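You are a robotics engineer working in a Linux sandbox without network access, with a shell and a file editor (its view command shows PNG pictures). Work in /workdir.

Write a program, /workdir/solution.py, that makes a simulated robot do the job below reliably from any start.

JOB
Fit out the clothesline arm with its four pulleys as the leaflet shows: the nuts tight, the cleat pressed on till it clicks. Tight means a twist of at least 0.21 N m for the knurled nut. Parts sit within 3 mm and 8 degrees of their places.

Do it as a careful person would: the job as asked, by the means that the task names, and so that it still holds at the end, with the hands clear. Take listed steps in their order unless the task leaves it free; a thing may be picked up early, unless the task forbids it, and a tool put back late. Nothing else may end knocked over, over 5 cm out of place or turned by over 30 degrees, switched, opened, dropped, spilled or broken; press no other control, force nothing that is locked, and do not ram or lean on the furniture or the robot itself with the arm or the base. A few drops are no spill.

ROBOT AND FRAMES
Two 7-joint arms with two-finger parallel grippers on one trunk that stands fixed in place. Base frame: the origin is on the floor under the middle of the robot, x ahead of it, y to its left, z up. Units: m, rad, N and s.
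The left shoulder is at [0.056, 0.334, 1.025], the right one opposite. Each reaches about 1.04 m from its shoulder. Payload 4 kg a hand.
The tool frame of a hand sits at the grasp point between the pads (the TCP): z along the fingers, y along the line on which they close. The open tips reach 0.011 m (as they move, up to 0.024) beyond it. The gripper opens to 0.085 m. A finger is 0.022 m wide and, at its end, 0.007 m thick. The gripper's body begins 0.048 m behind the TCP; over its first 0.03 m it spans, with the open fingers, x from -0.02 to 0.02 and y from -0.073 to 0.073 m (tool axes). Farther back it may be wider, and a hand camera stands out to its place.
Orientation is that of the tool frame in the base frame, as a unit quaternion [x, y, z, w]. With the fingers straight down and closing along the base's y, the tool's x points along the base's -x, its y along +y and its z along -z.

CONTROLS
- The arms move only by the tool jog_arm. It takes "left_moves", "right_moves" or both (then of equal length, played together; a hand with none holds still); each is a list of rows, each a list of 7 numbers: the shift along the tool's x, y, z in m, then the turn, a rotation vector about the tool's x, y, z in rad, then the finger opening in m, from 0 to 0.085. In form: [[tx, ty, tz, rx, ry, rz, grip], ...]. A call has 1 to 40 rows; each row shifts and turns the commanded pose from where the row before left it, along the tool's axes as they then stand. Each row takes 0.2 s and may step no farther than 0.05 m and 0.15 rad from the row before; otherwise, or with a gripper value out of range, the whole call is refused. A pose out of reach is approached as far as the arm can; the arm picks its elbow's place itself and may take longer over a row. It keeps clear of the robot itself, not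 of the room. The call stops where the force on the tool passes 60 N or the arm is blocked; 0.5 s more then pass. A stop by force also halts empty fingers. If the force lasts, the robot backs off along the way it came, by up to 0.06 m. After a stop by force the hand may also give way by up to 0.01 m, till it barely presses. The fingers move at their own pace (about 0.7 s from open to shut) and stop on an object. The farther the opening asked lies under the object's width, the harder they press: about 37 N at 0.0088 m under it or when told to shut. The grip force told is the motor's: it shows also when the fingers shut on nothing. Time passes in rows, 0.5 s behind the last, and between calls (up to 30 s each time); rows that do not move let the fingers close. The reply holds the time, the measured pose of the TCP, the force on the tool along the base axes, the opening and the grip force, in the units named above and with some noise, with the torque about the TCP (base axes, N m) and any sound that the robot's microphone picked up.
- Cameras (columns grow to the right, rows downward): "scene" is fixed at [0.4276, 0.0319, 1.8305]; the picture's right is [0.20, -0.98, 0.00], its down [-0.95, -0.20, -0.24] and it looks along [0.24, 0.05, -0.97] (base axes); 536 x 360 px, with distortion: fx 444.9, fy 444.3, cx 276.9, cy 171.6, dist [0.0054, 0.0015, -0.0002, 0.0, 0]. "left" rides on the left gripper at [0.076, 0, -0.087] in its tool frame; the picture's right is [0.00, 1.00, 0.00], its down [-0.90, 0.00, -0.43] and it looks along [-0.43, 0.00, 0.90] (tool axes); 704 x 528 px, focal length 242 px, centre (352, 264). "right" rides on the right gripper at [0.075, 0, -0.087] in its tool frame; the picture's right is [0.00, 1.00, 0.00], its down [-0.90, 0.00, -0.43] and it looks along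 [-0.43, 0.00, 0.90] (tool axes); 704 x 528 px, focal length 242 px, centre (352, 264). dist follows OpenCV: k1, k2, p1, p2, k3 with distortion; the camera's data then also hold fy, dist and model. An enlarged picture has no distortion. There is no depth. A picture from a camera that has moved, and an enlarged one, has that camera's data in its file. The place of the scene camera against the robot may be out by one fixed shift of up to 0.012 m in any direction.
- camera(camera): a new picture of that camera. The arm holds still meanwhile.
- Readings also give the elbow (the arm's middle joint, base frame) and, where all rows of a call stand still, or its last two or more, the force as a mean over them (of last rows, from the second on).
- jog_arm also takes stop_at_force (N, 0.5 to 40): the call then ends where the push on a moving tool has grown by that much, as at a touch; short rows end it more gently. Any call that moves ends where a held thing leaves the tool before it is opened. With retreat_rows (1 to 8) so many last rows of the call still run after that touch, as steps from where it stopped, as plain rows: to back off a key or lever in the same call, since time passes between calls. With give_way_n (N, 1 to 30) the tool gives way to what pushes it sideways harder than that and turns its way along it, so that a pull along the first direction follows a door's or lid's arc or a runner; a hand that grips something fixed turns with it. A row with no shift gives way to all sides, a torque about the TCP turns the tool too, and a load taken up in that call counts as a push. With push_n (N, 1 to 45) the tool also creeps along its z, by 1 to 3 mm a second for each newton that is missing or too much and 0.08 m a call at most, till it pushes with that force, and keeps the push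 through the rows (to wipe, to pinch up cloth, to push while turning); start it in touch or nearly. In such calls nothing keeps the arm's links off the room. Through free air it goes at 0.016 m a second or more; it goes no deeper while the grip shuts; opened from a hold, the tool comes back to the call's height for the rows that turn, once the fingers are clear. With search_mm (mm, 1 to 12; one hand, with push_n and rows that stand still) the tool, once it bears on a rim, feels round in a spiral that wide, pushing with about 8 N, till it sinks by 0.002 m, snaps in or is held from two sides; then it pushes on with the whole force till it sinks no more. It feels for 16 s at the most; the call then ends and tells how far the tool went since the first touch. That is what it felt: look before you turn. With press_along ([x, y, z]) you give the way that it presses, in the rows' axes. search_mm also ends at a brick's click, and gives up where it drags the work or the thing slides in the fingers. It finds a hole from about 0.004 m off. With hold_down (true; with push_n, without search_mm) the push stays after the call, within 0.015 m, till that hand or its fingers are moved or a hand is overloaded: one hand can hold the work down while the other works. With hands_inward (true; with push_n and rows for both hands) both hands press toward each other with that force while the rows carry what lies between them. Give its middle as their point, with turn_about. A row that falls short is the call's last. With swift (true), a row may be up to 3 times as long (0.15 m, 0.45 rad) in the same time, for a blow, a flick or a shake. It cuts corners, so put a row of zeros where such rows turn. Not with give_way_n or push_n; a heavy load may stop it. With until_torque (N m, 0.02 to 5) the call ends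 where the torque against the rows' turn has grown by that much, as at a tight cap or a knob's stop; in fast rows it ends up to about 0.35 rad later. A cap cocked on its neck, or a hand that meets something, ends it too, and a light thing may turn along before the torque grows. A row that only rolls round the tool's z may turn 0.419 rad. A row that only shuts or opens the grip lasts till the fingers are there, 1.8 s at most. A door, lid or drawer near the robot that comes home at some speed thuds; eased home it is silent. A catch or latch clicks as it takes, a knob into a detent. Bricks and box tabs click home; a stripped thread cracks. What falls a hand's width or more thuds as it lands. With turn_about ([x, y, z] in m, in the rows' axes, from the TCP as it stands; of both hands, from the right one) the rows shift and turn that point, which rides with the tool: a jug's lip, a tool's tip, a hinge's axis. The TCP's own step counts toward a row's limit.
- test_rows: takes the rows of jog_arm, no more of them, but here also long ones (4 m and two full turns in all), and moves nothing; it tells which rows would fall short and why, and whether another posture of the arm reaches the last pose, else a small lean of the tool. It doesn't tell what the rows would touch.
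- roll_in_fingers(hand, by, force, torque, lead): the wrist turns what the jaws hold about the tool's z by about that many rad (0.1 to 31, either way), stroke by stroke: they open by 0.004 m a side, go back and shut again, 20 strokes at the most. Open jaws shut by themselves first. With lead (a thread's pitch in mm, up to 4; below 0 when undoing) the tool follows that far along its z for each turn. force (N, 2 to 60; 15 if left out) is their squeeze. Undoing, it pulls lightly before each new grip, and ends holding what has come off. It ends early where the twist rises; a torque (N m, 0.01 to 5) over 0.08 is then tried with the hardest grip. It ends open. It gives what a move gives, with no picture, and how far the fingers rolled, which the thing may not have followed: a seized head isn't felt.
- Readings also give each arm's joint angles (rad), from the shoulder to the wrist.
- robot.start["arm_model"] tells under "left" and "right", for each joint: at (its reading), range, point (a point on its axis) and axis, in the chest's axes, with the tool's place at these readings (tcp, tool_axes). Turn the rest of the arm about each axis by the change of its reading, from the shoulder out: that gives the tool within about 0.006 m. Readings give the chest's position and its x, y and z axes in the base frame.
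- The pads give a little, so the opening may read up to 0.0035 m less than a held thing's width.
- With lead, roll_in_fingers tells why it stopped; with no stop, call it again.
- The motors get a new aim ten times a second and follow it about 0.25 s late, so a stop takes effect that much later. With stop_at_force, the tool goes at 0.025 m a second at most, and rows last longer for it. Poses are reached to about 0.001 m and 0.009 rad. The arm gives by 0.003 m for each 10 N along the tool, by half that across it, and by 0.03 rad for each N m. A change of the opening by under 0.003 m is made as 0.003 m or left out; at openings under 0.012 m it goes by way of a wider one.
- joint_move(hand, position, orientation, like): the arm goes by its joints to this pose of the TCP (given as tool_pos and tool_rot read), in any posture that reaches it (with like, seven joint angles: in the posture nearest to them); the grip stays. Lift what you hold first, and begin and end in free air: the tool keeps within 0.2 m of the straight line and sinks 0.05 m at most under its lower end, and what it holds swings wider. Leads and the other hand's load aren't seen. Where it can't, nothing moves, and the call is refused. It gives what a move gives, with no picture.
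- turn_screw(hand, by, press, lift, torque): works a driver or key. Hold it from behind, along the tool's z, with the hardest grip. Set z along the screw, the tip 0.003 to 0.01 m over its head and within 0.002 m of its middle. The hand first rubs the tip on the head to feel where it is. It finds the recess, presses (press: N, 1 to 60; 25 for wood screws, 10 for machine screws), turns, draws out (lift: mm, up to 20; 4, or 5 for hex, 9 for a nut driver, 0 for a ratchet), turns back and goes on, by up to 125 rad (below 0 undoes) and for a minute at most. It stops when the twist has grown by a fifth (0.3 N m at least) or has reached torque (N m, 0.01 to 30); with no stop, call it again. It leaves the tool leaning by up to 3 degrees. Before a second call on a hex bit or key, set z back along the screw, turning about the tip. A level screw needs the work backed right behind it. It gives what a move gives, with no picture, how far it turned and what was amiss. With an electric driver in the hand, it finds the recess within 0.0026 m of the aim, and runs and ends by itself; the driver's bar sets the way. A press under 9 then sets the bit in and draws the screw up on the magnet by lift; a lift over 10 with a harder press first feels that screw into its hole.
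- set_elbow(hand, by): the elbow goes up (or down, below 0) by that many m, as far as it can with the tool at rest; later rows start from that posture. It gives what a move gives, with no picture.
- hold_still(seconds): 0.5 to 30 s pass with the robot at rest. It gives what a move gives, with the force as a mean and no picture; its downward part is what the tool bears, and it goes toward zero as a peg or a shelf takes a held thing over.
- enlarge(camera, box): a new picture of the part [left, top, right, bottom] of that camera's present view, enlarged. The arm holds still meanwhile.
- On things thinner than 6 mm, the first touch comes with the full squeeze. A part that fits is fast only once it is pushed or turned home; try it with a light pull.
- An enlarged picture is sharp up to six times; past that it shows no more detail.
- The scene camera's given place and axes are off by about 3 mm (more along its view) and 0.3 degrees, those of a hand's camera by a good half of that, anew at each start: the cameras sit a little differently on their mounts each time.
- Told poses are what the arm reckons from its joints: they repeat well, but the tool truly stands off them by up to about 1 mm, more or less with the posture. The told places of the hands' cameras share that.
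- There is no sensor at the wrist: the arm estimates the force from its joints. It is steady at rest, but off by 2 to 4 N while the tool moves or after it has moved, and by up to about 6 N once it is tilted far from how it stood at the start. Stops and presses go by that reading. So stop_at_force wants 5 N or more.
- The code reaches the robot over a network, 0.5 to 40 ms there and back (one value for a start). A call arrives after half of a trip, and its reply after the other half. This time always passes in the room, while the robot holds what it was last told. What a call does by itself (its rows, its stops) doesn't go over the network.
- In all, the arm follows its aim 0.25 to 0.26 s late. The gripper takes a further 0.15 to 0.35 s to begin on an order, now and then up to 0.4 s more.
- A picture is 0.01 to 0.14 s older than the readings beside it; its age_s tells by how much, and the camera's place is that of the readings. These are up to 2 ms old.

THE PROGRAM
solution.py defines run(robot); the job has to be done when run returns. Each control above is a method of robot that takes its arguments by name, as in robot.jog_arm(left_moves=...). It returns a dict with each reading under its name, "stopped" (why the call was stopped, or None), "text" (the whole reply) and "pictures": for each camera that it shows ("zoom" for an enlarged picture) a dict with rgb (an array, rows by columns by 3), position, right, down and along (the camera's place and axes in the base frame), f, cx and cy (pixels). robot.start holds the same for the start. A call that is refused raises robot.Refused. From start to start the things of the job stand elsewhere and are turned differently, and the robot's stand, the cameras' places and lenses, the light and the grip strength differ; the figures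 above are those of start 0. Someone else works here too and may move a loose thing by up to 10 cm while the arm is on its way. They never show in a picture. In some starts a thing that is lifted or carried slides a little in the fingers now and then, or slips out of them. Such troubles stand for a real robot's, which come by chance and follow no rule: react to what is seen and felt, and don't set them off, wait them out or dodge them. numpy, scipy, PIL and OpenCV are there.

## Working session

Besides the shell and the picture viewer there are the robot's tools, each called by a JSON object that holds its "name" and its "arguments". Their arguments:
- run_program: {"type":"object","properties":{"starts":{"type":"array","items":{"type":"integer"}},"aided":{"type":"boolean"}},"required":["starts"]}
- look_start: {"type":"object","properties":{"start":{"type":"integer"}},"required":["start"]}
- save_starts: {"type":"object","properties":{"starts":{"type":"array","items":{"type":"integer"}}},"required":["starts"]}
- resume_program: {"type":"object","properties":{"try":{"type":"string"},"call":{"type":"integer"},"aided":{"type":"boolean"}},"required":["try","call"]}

Start 0 reads:
clock: 0.0
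left_tool_pos: [0.4554, 0.2963, 1.0241]
left_tool_rot: [0.0, 1.0, 0.0, 0.0]
left_ft_force: [0.0, 0.0, 0.0]
left_ft_torque: [0.0, 0.0, 0.0]
left_grip_width: 0.0853
left_gripper_force: 0.1
left_joint angles: [-0.745, 0.525, -1.283, 1.63, 0.513, 1.375, 2.536]
left_elbow: [0.2049, 0.4767, 1.392]
right_tool_pos: [0.4479, -0.103, 1.0466]
right_tool_rot: [0.0, 1.0, 0.0, 0.0]
right_ft_force: [0.0, 0.0, 0.0]
right_ft_torque: [0.0, 0.0, 0.0]
right_grip_width: 0.0853
right_gripper_force: 0.0
right_joint angles: [0.162, 0.398, -0.548, 1.421, 0.208, 1.381, 2.428]
right_elbow: [0.2191, -0.3101, 1.4139]
chest position: [-0.0001, -0.0, 1.0248]
chest axes: [[1.0, 0.0, 0.0], [0.0, 1.0, 0.0], [0.0, 0.0, 1.0]]
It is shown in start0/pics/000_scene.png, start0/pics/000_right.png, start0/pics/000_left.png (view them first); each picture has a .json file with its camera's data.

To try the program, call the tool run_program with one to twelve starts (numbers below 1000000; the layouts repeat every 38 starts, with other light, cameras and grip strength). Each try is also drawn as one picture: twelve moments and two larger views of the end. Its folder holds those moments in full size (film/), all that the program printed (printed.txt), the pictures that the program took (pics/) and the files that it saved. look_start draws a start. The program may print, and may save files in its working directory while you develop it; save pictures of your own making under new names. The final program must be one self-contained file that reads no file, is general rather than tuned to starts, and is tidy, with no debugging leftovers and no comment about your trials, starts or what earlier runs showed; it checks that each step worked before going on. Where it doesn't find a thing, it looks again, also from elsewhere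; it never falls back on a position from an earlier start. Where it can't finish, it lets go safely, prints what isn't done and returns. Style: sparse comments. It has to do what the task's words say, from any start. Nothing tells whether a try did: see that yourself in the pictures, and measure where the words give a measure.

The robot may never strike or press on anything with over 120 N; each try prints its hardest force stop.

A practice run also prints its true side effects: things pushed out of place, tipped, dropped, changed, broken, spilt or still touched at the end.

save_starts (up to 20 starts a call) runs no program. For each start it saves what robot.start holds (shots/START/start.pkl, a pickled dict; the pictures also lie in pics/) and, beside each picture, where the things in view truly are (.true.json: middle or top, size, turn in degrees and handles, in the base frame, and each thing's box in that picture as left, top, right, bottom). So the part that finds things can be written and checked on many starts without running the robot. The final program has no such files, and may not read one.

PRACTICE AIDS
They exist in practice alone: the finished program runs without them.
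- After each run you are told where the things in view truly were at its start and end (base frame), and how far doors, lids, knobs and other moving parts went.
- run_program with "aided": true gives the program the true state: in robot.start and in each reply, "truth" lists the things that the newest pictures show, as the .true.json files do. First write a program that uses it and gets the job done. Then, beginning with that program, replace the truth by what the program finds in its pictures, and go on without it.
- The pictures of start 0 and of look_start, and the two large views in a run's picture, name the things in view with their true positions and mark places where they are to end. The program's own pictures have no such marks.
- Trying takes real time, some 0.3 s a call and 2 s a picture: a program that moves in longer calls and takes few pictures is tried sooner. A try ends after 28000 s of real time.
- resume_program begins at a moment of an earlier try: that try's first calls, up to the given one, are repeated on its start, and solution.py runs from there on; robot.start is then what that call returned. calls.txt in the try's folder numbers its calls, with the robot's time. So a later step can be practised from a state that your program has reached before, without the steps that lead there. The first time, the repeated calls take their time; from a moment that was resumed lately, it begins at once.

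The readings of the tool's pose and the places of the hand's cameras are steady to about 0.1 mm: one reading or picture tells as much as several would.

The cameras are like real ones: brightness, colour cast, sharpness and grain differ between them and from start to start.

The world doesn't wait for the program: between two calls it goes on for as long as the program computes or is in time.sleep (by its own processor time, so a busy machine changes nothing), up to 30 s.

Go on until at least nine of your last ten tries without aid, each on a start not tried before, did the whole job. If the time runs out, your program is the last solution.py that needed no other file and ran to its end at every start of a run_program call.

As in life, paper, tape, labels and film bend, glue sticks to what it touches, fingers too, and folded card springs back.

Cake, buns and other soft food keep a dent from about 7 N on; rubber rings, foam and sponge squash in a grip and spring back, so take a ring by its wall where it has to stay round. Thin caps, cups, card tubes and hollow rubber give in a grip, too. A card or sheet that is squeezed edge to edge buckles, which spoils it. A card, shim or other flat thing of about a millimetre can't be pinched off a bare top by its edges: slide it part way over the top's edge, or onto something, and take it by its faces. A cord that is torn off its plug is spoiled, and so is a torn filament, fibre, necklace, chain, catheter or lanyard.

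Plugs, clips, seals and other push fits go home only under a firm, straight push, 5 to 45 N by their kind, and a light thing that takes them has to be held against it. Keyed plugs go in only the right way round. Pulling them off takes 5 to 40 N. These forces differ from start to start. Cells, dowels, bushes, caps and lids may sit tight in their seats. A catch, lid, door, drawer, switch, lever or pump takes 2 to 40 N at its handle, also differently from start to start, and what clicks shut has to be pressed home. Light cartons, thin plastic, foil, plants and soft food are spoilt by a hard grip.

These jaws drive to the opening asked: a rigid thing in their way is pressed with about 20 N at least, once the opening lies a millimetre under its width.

```bash
cd /workdir; ls -laR . | head -50; cat start0/pics/*.json; nproc; free -g; python3 -V
```

```text
.:
total 16
drwxr-xr-x  4 agent agent 4096 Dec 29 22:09 .
drwxr-xr-x 22 root  root  4096 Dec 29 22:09 ..
drwxr-xr-x  2 agent agent 4096 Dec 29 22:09 pics
drwxr-xr-x  3 agent agent 4096 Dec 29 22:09 start0

./pics:
total 8
drwxr-xr-x 2 agent agent 4096 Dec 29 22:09 .
drwxr-xr-x 4 agent agent 4096 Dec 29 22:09 ..

./start0:
total 12
drwxr-xr-x 3 agent agent 4096 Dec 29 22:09 .
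drwxr-xr-x 4 agent agent 4096 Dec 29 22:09 ..
drwxr-xr-x 2 agent agent 4096 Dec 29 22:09 pics

./start0/pics:
total 1788
drwxr-xr-x 2 agent agent   4096 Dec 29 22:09 .
drwxr-xr-x 3 agent agent   4096 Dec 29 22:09 ..
-rw-r--r-- 1 agent agent    194 Jan  1  1970 000_left.json
-rw-r--r-- 1 agent agent 701972 Jan  1  1970 000_left.png
-rw-r--r-- 1 agent agent    196 Jan  1  1970 000_right.json
-rw-r--r-- 1 agent agent 737400 Jan  1  1970 000_right.png
-rw-r--r-- 1 agent agent    271 Jan  1  1970 000_scene.json
-rw-r--r-- 1 agent agent 360886 Jan  1  1970 000_scene.png
{"position": [0.3805, 0.2973, 1.1114], "right": [0.001, 1.0, 0.0025], "down": [0.9029, -0.0019, 0.4299], "along": [0.4299, 0.0018, -0.9029], "f": 241.7, "cx": 352.0, "cy": 264.0, "age_s": 0.102}{"position": [0.3729, -0.1028, 1.1337], "right": [0.0004, 1.0, 0.0025], "down": [0.9028, -0.0014, 0.4302], "along": [0.4302, 0.0021, -0.9028], "f": 241.7, "cx": 352.0, "cy": 264.0, "age_s": 0.118}{"position": [0.4276, 0.0319, 1.8305], "right": [0.203, -0.9792, 0.0], "down": [-0.9503, -0.1971, -0.2411], "along": [0.2361, 0.049, -0.9705], "f": 444.9, "cx": 276.9, "cy": 171.6, "fy": 444.3, "dist": [0.0054, 0.0015, -0.0002, 0.0, 0], "model": "radial", "age_s": 0.094}2
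               total        used        free      shared  buff/cache   available
Mem:               3           0           3           0           0           3
Swap:              0           0           0
Python 3.13.15
```

View /workdir/start0/pics/000_scene.png

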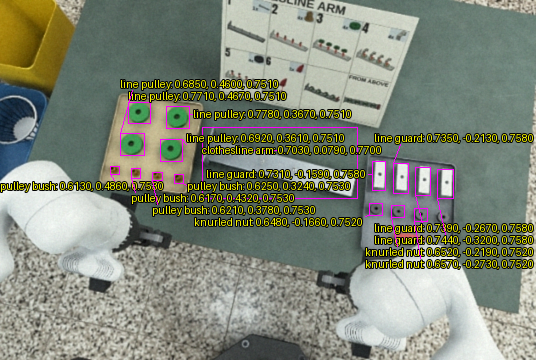

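View /workdir/start0/pics/000_right.png

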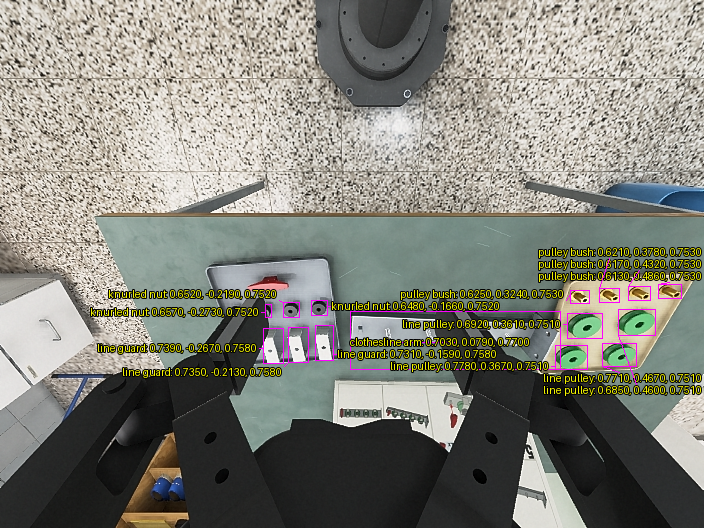

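View /workdir/start0/pics/000_left.png

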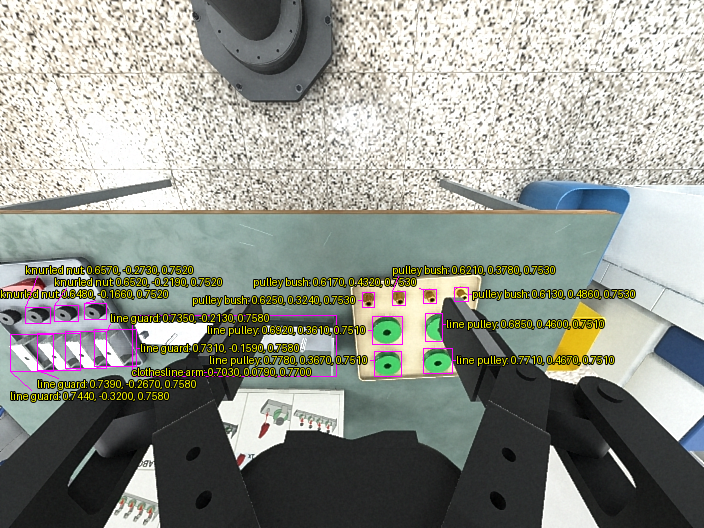

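{"name": "save_starts", "arguments": {"starts": [0,1,2,3,4,5,6,7,8,9,10,11,12,13,14,15,16,17,18,19]}}

```text
shots/0: start.pkl, pics/000_scene.true.json, pics/000_right.true.json, pics/000_left.true.json
shots/1: start.pkl, pics/000_scene.true.json, pics/000_right.true.json, pics/000_left.true.json
shots/2: start.pkl, pics/000_scene.true.json, pics/000_right.true.json, pics/000_left.true.json
shots/3: start.pkl, pics/000_scene.true.json, pics/000_right.true.json, pics/000_left.true.json
shots/4: start.pkl, pics/000_scene.true.json, pics/000_right.true.json, pics/000_left.true.json
shots/5: start.pkl, pics/000_scene.true.json, pics/000_right.true.json, pics/000_left.true.json
shots/6: start.pkl, pics/000_scene.true.json, pics/000_right.true.json, pics/000_left.true.json
shots/7: start.pkl, pics/000_scene.true.json, pics/000_right.true.json, pics/000_left.true.json
shots/8: start.pkl, pics/000_scene.true.json, pics/000_right.true.json, pics/000_left.true.json
shots/9: start.pkl, pics/000_scene.true.json, pics/000_right.true.json, pics/000_left.true.json
shots/10: start.pkl, pics/000_scene.true.json, pics/000_right.true.json, pics/000_left.true.json
shots/11: start.pkl, pics/000_scene.true.json, pics/000_right.true.json, pics/000_left.true.json
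shots/12: start.pkl, pics/000_scene.true.json, pics/000_right.true.json, pics/000_left.true.json
shots/13: start.pkl, pics/000_scene.true.json, pics/000_right.true.json, pics/000_left.true.json
shots/14: start.pkl, pics/000_scene.true.json, pics/000_right.true.json, pics/000_left.true.json
shots/15: start.pkl, pics/000_scene.true.json, pics/000_right.true.json, pics/000_left.true.json
shots/16: start.pkl, pics/000_scene.true.json, pics/000_right.true.json, pics/000_left.true.json
shots/17: start.pkl, pics/000_scene.true.json, pics/000_right.true.json, pics/000_left.true.json
shots/18: start.pkl, pics/000_scene.true.json, pics/000_right.true.json, pics/000_left.true.json
shots/19: start.pkl, pics/000_scene.true.json, pics/000_right.true.json, pics/000_left.true.json
```

```bash
cd /workdir; cat > solution.py <<'E'
import numpy as np
def run(robot):
    print(robot.start.keys())
    print(robot.start['text'])
    print(robot.start['arm_model'])
    print(robot.start.get('truth'))
    r=robot.enlarge(camera='scene',box=[200,0,430,140])
    print(r['text'], r.keys())
    r=robot.enlarge(camera='scene',box=[215,0,320,70])
    r=robot.enlarge(camera='scene',box=[310,0,420,70])
    r=robot.enlarge(camera='scene',box=[210,45,320,115])
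    r=robot.enlarge(camera='scene',box=[300,55,410,135])
    r=robot.enlarge(camera='scene',box=[190,120,370,220])
    r=robot.enlarge(camera='scene',box=[90,90,210,200])
    r=robot.enlarge(camera='scene',box=[350,150,470,260])
    print({k:(v if k!='rgb' else v.shape) for k,v in r['pictures']['zoom'].items()})
E
```

```text
(no output)
```

{"name": "run_program", "arguments": {"starts": [0], "aided": true}}

```text
start 0: the program ran to its end; ended at 0 s after 8 calls; force stops 0; side effects: none; picture: runs/002_start0/film.png
truly, at the start (base frame, m): clothesline arm middle [0.703, 0.079, 0.77], turned -93.0 degrees; pulley bush middle [0.613, 0.486, 0.753], turned -86.0 degrees; line pulley middle [0.771, 0.467, 0.751], turned -86.0 degrees; line guard middle [0.731, -0.159, 0.758], turned -85.0 degrees; pulley bush middle [0.617, 0.432, 0.753], turned -86.0 degrees; line pulley middle [0.778, 0.367, 0.751], turned -86.0 degrees; line guard middle [0.735, -0.213, 0.758], turned -85.0 degrees; pulley bush middle [0.621, 0.378, 0.753], turned -86.0 degrees; line pulley middle [0.685, 0.46, 0.751], turned -86.0 degrees; line guard middle [0.739, -0.267, 0.758], turned -85.0 degrees; pulley bush middle [0.625, 0.324, 0.753], turned -86.0 degrees; line pulley middle [0.692, 0.361, 0.751], turned -86.0 degrees; line guard middle [0.744, -0.32, 0.758], turned -85.0 degrees; knurled nut middle [0.648, -0.166, 0.752], turned -85.0 degrees; knurled nut middle [0.652, -0.219, 0.752], turned -85.0 degrees; knurled nut middle [0.657, -0.273, 0.752], turned -85.0 degrees
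truly, at the end (base frame, m): clothesline arm middle [0.703, 0.079, 0.77], turned -93.0 degrees; pulley bush middle [0.613, 0.486, 0.753], turned -86.0 degrees; line pulley middle [0.771, 0.467, 0.751], turned -86.0 degrees; line guard middle [0.731, -0.159, 0.758], turned -85.0 degrees; pulley bush middle [0.617, 0.432, 0.753], turned -86.0 degrees; line pulley middle [0.778, 0.367, 0.751], turned -86.0 degrees; line guard middle [0.735, -0.213, 0.758], turned -85.0 degrees; pulley bush middle [0.621, 0.378, 0.753], turned -86.0 degrees; line pulley middle [0.685, 0.46, 0.751], turned -86.0 degrees; line guard middle [0.739, -0.267, 0.758], turned -85.0 degrees; pulley bush middle [0.625, 0.324, 0.753], turned -86.0 degrees; line pulley middle [0.692, 0.361, 0.751], turned -86.0 degrees; line guard middle [0.744, -0.32, 0.758], turned -85.0 degrees; knurled nut middle [0.648, -0.166, 0.752], turned -85.0 degrees; knurled nut middle [0.652, -0.219, 0.752], turned -85.0 degrees; knurled nut middle [0.657, -0.273, 0.752], turned -85.0 degrees
': [0.022, 0.022, 0.019], 'yaw': -86.0, 'tilt': 0, 'foot_top_z': [0.744, 0.763]}, {'name': 'line pulley', 'centre': [0.771, 0.467, 0.751], 'size': [0.054, 0.054, 0.015], 'yaw': -86.0, 'tilt': 0, 'foot_top_z': [0.744, 0.759]}, {'name': 'line guard', 'centre': [0.731, -0.159, 0.758], 'size': [0.024, 0.065, 0.029], 'yaw': -85.0, 'tilt': 0, 'foot_top_z': [0.744, 0.773]}, {'name': 'pulley bush', 'centre': [0.617, 0.432, 0.753], 'size': [0.022, 0.022, 0.019], 'yaw': -86.0, 'tilt': 0, 'foot_top_z': [0.744, 0.763]}, {'name': 'line pulley', 'centre': [0.778, 0.367, 0.751], 'size': [0.054, 0.054, 0.015], 'yaw': -86.0, 'tilt': 0, 'foot_top_z': [0.744, 0.759]}, {'name': 'line guard', 'centre': [0.735, -0.213, 0.758], 'size': [0.024, 0.065, 0.029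], 'yaw': -85.0, 'tilt': 0, 'foot_top_z': [0.744, 0.773]}, {'name': 'pulley bush', 'centre': [0.621, 0.378, 0.753], 'size': [0.022, 0.022, 0.019], 'yaw': -86.0, 'tilt': 0, 'foot_top_z': [0.744, 0.763]}, {'name': 'line pulley', 'centre': [0.685, 0.46, 0.751], 'size': [0.054, 0.054, 0.015], 'yaw': -86.0, 'tilt': 0, 'foot_top_z': [0.744, 0.759]}, {'name': 'line guard', 'centre': [0.739, -0.267, 0.758], 'size': [0.024, 0.065, 0.029], 'yaw': -85.0, 'tilt': 0, 'foot_top_z': [0.744, 0.773]}, {'name': 'pulley bush', 'centre': [0.625, 0.324, 0.753], 'size': [0.022, 0.022, 0.019], 'yaw': -86.0, 'tilt': 0, 'foot_top_z': [0.744, 0.763]}, {'name': 'line pulley', 'centre': [0.692, 0.361, 0.751], 'size': [0.054, 0.054, 0.015], 'yaw': -86.0, 'tilt': 0, 'foot_top_z': [0.744, 0.759]}, {'name': 'line guard', 'centre': [0.744, -0.32, 0.758], 'size': [0.024, 0.065, 0.029], 'yaw': -85.0, 'tilt': 0, 'foot_top_z': [0.744, 0.773]}, {'name': 'knurled nut', 'centre': [0.648, -0.166, 0.752], 'size': [0.028, 0.028, 0.016], 'yaw': -85.0, 'tilt': 0, 'foot_top_z': [0.744, 0.76]}, {'name': 'knurled nut', 'centre': [0.652, -0.219, 0.752], 'size': [0.028, 0.028, 0.016], 'yaw': -85.0, 'tilt': 0, 'foot_top_z': [0.744, 0.76]}, {'name': 'knurled nut', 'centre': [0.657, -0.273, 0.752], 'size': [0.028, 0.028, 0.016], 'yaw': -85.0, 'tilt': 0, 'foot_top_z': [0.744, 0.76]}]
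2.33 times; it has an f, cx and cy of its own dict_keys(['stopped', 'text', '2.33 times; it has an f, cx and cy of its own', 'truth', 'pictures'])
{'position': array([0.4276, 0.0319, 1.8305]), 'right': array([ 0.203 , -0.9792,  0.    ]), 'down': array([-0.9503, -0.1971, -0.2411]), 'along': array([ 0.2361,  0.049 , -0.9705]), 'f': 1443.3, 'cx': -163.5, 'cy': 70.0, 'age_s': 0.121, 'rgb': (357, 536, 3)}
```

```bash
cd /workdir; ls -R runs | head -60; cat runs/002_start0/printed.txt | cut -c1-3000; cat runs/002_start0/calls.txt; cat shots/0/pics/000_scene.true.json
```

```text
runs:
002_start0

runs/002_start0:
calls.txt
film
film.png
pics
printed.txt
solution.py

runs/002_start0/film:
00_0s.png
01_0s.png
02_0s.png
03_0s.png
04_0s.png
05_0s.png
06_0s.png
07_0s.png
08_0s.png
09_0s.png
10_0s.png
11_0s.png

runs/002_start0/pics:
000_left.json
000_left.png
000_right.json
000_right.png
000_scene.json
000_scene.png
001_zoom.json
001_zoom.png
002_zoom.json
002_zoom.png
003_zoom.json
003_zoom.png
004_zoom.json
004_zoom.png
005_zoom.json
005_zoom.png
006_zoom.json
006_zoom.png
007_zoom.json
007_zoom.png
008_zoom.json
008_zoom.png
dict_keys(['stopped', 'text', 'clock', 'left_tool_pos', 'left_tool_rot', 'left_ft_force', 'left_ft_torque', 'left_grip_width', 'left_gripper_force', 'left_joint angles', 'left_elbow', 'right_tool_pos', 'right_tool_rot', 'right_ft_force', 'right_ft_torque', 'right_grip_width', 'right_gripper_force', 'right_joint angles', 'right_elbow', 'chest position', 'chest axes', 'truth', 'pictures', 'arm_model'])
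clock: 0.0
left_tool_pos: [0.4554, 0.2963, 1.0241]
left_tool_rot: [0.0, 1.0, 0.0, 0.0]
left_ft_force: [0.0, 0.0, 0.0]
left_ft_torque: [0.0, 0.0, 0.0]
left_grip_width: 0.0853
left_gripper_force: 0.1
left_joint angles: [-0.745, 0.525, -1.283, 1.63, 0.513, 1.375, 2.536]
left_elbow: [0.2049, 0.4767, 1.392]
right_tool_pos: [0.4479, -0.103, 1.0466]
right_tool_rot: [0.0, 1.0, 0.0, 0.0]
right_ft_force: [0.0, 0.0, 0.0]
right_ft_torque: [0.0, 0.0, 0.0]
right_grip_width: 0.0853
right_gripper_force: 0.0
right_joint angles: [0.162, 0.398, -0.548, 1.421, 0.208, 1.381, 2.428]
right_elbow: [0.2191, -0.3101, 1.4139]
chest position: [-0.0001, -0.0, 1.0248]
chest axes: [[1.0, 0.0, 0.0], [0.0, 1.0, 0.0], [0.0, 0.0, 1.0]]
{'left': {'at': [-0.74473, 0.52604, -1.28299, 1.63101, 0.51313, 1.37532, 2.53649], 'range': [[-3.05433, 3.05433], [-2.19911, 2.19911], [-3.05433, 3.05433], [0.03491, 2.53073], [-3.05433, 3.05433], [-2.04204, 2.04204], [-3.05433, 3.05433]], 'point': [[0.06, 0.33, -0.1284], [0.0564, 0.334, 0.0], [0.1297, 0.4102, 0.1819], [0.2047, 0.4769, 0.3669], [0.3702, 0.3557, 0.3295], [0.4556, 0.2964, 0.3089], [0.4555, 0.2963, 0.1415]], 'axis': [[0.0, 0.0, -1.0], [-0.6778, 0.7352, 0.0], [0.3692, 0.3404, 0.8648], [0.4173, 0.7707, -0.4815], [0.8067, -0.5581, -0.1943], [0.569, 0.8224, 0.0001], [0.0001, 0.0001, -1.0]], 'slides': [False, False, False, False, False, False, False], 'tcp': [0.4555, 0.2963, -0.0006], 'tool_axes': [[-1.0, 0.0001, -0.0001], [0.0001, 1.0, 0.0001], [0.0001, 0.0001, -1.0]]}, 'right': {'at': [0.16266, 0.39794, -0.54734, 1.4207, 0.20682, 1.38038, 2.42758], 'range': [[-3.05433, 3.05433], [-2.19911, 2.19911], [-3.05433, 3.05433], [0.03491, 2.53073], [-3.05433, 3.05433], [-2.04204, 2.04204], [-3.05433, 3.05433]], 'point': [[0.06, -0.33, -0.1284], [0.0609, -0.3353, 0.0], [0.1423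, -0.3284, 0.1939], [0.2189, -0.3103, 0.3892], [0.3696, -0.1714, 0.351], [0.4481, -0.1031, 0.331], [0.448, -0.103, 0.1635]], 'axis': [[0.0, 0.0, 1.0], [-0.1619, 0.9868, 0.0], [-0.3824, -0.0627, -0.9219], [-0.6117, 0.765, 0.2017], [-0.7419, -0.6432, 0.1893], [-0.655, 0.7556, 0.0], [0.0, -0.0001, 1.0]], 'slides': [False, False, False, False, False, False, False], 'tcp': [0.448, -0.103, 0.0215], 'tool_axes': [[-1.0, -0.0002, 0.0], [-0.0002, 1.0, 0.0001], [0.0, 0.0001, -1.0]]}}
[{'name': 'clothesline arm', 'centre': [0.703, 0.079, 0.77], 'size': [0.37, 0.09, 0.06], 'yaw': -93.0, 'tilt': 0, 'foot_top_z': [0.74, 0.8]}, {'name': 'pulley bush', 'centre': [0.613, 0.486, 0.753], 'size': [0.022, 0.022, 0.019], 'yaw': -86.0, 'tilt': 0, 'foot_top_z': [0.744, 0.763]}, {'name': 'line pulley', 'centre': [0.771, 0.467, 0.751], 'size': [0.054, 0.054, 0.015], 'yaw': -86.0, 'tilt': 0, 'foot_top_z': [0.744, 0.759]}, {'name': 'line guard', 'centre': [0.731, -0.159, 0.758], 'size': [0.024, 0.065, 0.029], 'yaw': -85.0, 'tilt': 0, 'foot_top_z': [0.744, 0.773]}, {'name': 'pulley bush', 'centre': [0.617, 0.432, 0.753], 'size': [0.022, 0.022, 0.019], 'yaw': -86.0, 'tilt': 0, 'foot_top_z': [0.744, 0.763]}, {'name': 'line pulley', 'centre': [0.778, 0.367, 0.751], 'size': [0.054, 0.054, 0.015], 'yaw': -86.0, 'tilt': 0, 'foot_top_z': [0.744, 0.759]}, {'name': 'line guard', 'centre': [0.735, -0.213, 0.758], 'size': [0.024, 0.065, 0.029], 'yaw': -85.0, 'tilt': 0, 'foot_top_z': [0.744, 0.773]}, {'name': 'pulley bush', 'centre': [0.621, 0.378, 0.753], 'size': [0.022, 0.022, 0.019], 'yaw': -86.0, 'tilt': 0, 'foot_top_z': [0.744, 0.763]}, {'name': 'line pulley', 'centre': [0.685, 0.46, 0.751], 'size': [0.054, 0.054, 0.015], 'yaw': -86.0, 'tilt': 0, 'foot_top_z': [0.744, 0.759]}, {'name': 'line guard', 'centre':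 [0.739, -0.267, 0.758], 'size': [0.024, 0.065, 0.029], 'yaw': -85.0, 'tilt': 0, 'foot_top_z': [0.744, 0.773]}, {'name': 'pulley bush', 'centre': [0.625, 0.324, 0.753], 'size': [0.022, 0.022, 0.019], 'yaw': -86.0, 'tilt': 0, 'foot_top_z': [0.744, 0.763]}, {'name': 'line pulley', 'centre': [0.692, 0.361, 0.751], 'size': [0.054, 0.054, 0.015], 'yaw': -86.0, 'tilt': 0, 'foot_top_z': [0.744, 0.759]}, {'name': 'line guard', 'centre': [0.744, -0.32, 0.758], 'size': [0.024, 0.065, 0.029], 'yaw': -85.0, 'tilt': 0, 'foot_top_z': [0.744, 0.773]}, {'name': 'knurled nut', 'centre': [0.648, -0.166, 0.752], 'size': [0.028, 0.028, 0.016], 'yaw': -85.0, 'tilt': 0, 'foot_top_z': [0.744, 0.76]}, {'name': 'knurled nut', 'centre': [0.652, -0.219, 0.752], 'size': [0.028, 0.028, 0.016], 'yaw': -85.0, 'tilt': 0, 'foot_top_z': [0.744, 0.76]}, {'name': 'knurled nut', 'centre': [0.657, -0.273, 0.752], 'size': [0.028, 0.028, 0.016], 'yaw': -85.0, 'tilt': 0, 'foot_top_z': [0.744, 0.76]}]
2.33 times; it has an f, cx and cy of its own dict_keys(['stopped', 'text', '2.33 times; it has an f, cx and cy of its own', 'truth', 'pictures'])
{'position': array([0.4276, 0.0319, 1.8305]), 'right': array([ 0.203 , -0.9792,  0.    ]), 'down': array([-0.9503, -0.1971, -0.2411]), 'along': array([ 0.2361,  0.049 , -0.9705]), 'f': 1443.3, 'cx': -163.5, 'cy': 70.0, 'age_s': 0.121, 'rgb': (357, 536, 3)}
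1 0.1 s enlarge
2 0.1 s enlarge
3 0.1 s enlarge
4 0.1 s enlarge
5 0.2 s enlarge
6 0.2 s enlarge
7 0.2 s enlarge
8 0.3 s enlarge
{"time_s": 0.0, "things": [{"name": "clothesline arm", "centre": [0.703, 0.079, 0.77], "size": [0.37, 0.09, 0.06], "yaw": -93.0, "tilt": 0, "foot_top_z": [0.74, 0.8], "box": [202, 127, 357, 198]}, {"name": "pulley bush", "centre": [0.613, 0.486, 0.753], "size": [0.022, 0.022, 0.019], "yaw": -86.0, "tilt": 0, "foot_top_z": [0.744, 0.763], "box": [110, 166, 119, 174]}, {"name": "line pulley", "centre": [0.771, 0.467, 0.751], "size": [0.054, 0.054, 0.015], "yaw": -86.0, "tilt": 0, "foot_top_z": [0.744, 0.759], "box": [128, 102, 150, 123]}, {"name": "line guard", "centre": [0.731, -0.159, 0.758], "size": [0.024, 0.065, 0.029], "yaw": -85.0, "tilt": 0, "foot_top_z": [0.744, 0.773], "box": [372, 161, 385, 190]}, {"name": "pulley bush", "centre": [0.617, 0.432, 0.753], "size": [0.022, 0.022, 0.019], "yaw": -86.0, "tilt": 0, "foot_top_z": [0.744, 0.763], "box": [131, 168, 140, 178]}, {"name": "line pulley", "centre": [0.778, 0.367, 0.751], "size": [0.054, 0.054, 0.015], "yaw": -86.0, "tilt": 0, "foot_top_z": [0.744, 0.759], "box": [166, 106, 189, 128]}, {"name": "line guard", "centre": [0.735, -0.213, 0.758], "size": [0.024, 0.065, 0.029], "yaw": -85.0, "tilt": 0, "foot_top_z": [0.744, 0.773], "box": [393, 163, 408, 193]}, {"name": "pulley bush", "centre": [0.621, 0.378, 0.753], "size": [0.022, 0.022, 0.019], "yaw": -86.0, "tilt": 0, "foot_top_z": [0.744, 0.763], "box": [152, 172, 162, 180]}, {"name": "line pulley", "centre": [0.685, 0.46, 0.751], "size": [0.054, 0.054, 0.015], "yaw": -86.0, "tilt": 0, "foot_top_z": [0.744, 0.759], "box": [120, 133, 144, 155]}, {"name": "line guard", "centre": [0.739, -0.267, 0.758], "size": [0.024, 0.065, 0.029], "yaw":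 -85.0, "tilt": 0, "foot_top_z": [0.744, 0.773], "box": [415, 167, 430, 195]}, {"name": "pulley bush", "centre": [0.625, 0.324, 0.753], "size": [0.022, 0.022, 0.019], "yaw": -86.0, "tilt": 0, "foot_top_z": [0.744, 0.763], "box": [174, 174, 183, 183]}, {"name": "line pulley", "centre": [0.692, 0.361, 0.751], "size": [0.054, 0.054, 0.015], "yaw": -86.0, "tilt": 0, "foot_top_z": [0.744, 0.759], "box": [160, 139, 182, 161]}, {"name": "line guard", "centre": [0.744, -0.32, 0.758], "size": [0.024, 0.065, 0.029], "yaw": -85.0, "tilt": 0, "foot_top_z": [0.744, 0.773], "box": [437, 169, 453, 198]}, {"name": "knurled nut", "centre": [0.648, -0.166, 0.752], "size": [0.028, 0.028, 0.016], "yaw": -85.0, "tilt": 0, "foot_top_z": [0.744, 0.76], "box": [369, 203, 382, 215]}, {"name": "knurled nut", "centre": [0.652, -0.219, 0.752], "size": [0.028, 0.028, 0.016], "yaw": -85.0, "tilt": 0, "foot_top_z": [0.744, 0.76], "box": [391, 205, 404, 217]}, {"name": "knurled nut", "centre": [0.657, -0.273, 0.752], "size": [0.028, 0.028, 0.016], "yaw": -85.0, "tilt": 0, "foot_top_z": [0.744, 0.76], "box": [414, 208, 427, 221]}]}
```

```bash
cd /workdir; cat > mont.py <<'E'
import sys
from PIL import Image
def mont(files,out,cols=2,scale=1.0):
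    ims=[Image.open(f).convert('RGB') for f in files]
    ims=[i.resize((int(i.width*scale),int(i.height*scale)),Image.LANCZOS) for i in ims]
    w=max(i.width for i in ims);h=max(i.height for i in ims)
    rows=(len(ims)+cols-1)//cols
    M=Image.new('RGB',(w*cols,h*rows))
    for k,i in enumerate(ims): M.paste(i,((k%cols)*w,(k//cols)*h))
    M.save(out)
if __name__=='__main__':
    mont(sys.argv[4:],sys.argv[1],int(sys.argv[2]),float(sys.argv[3]))
E
P=runs/002_start0/pics; python3 mont.py /tmp/a.png 2 1.4 $P/00[2345]_zoom.png; python3 mont.py /tmp/b.png 2 1.4 $P/00[1678]_zoom.png
```

```text
(no output)
```

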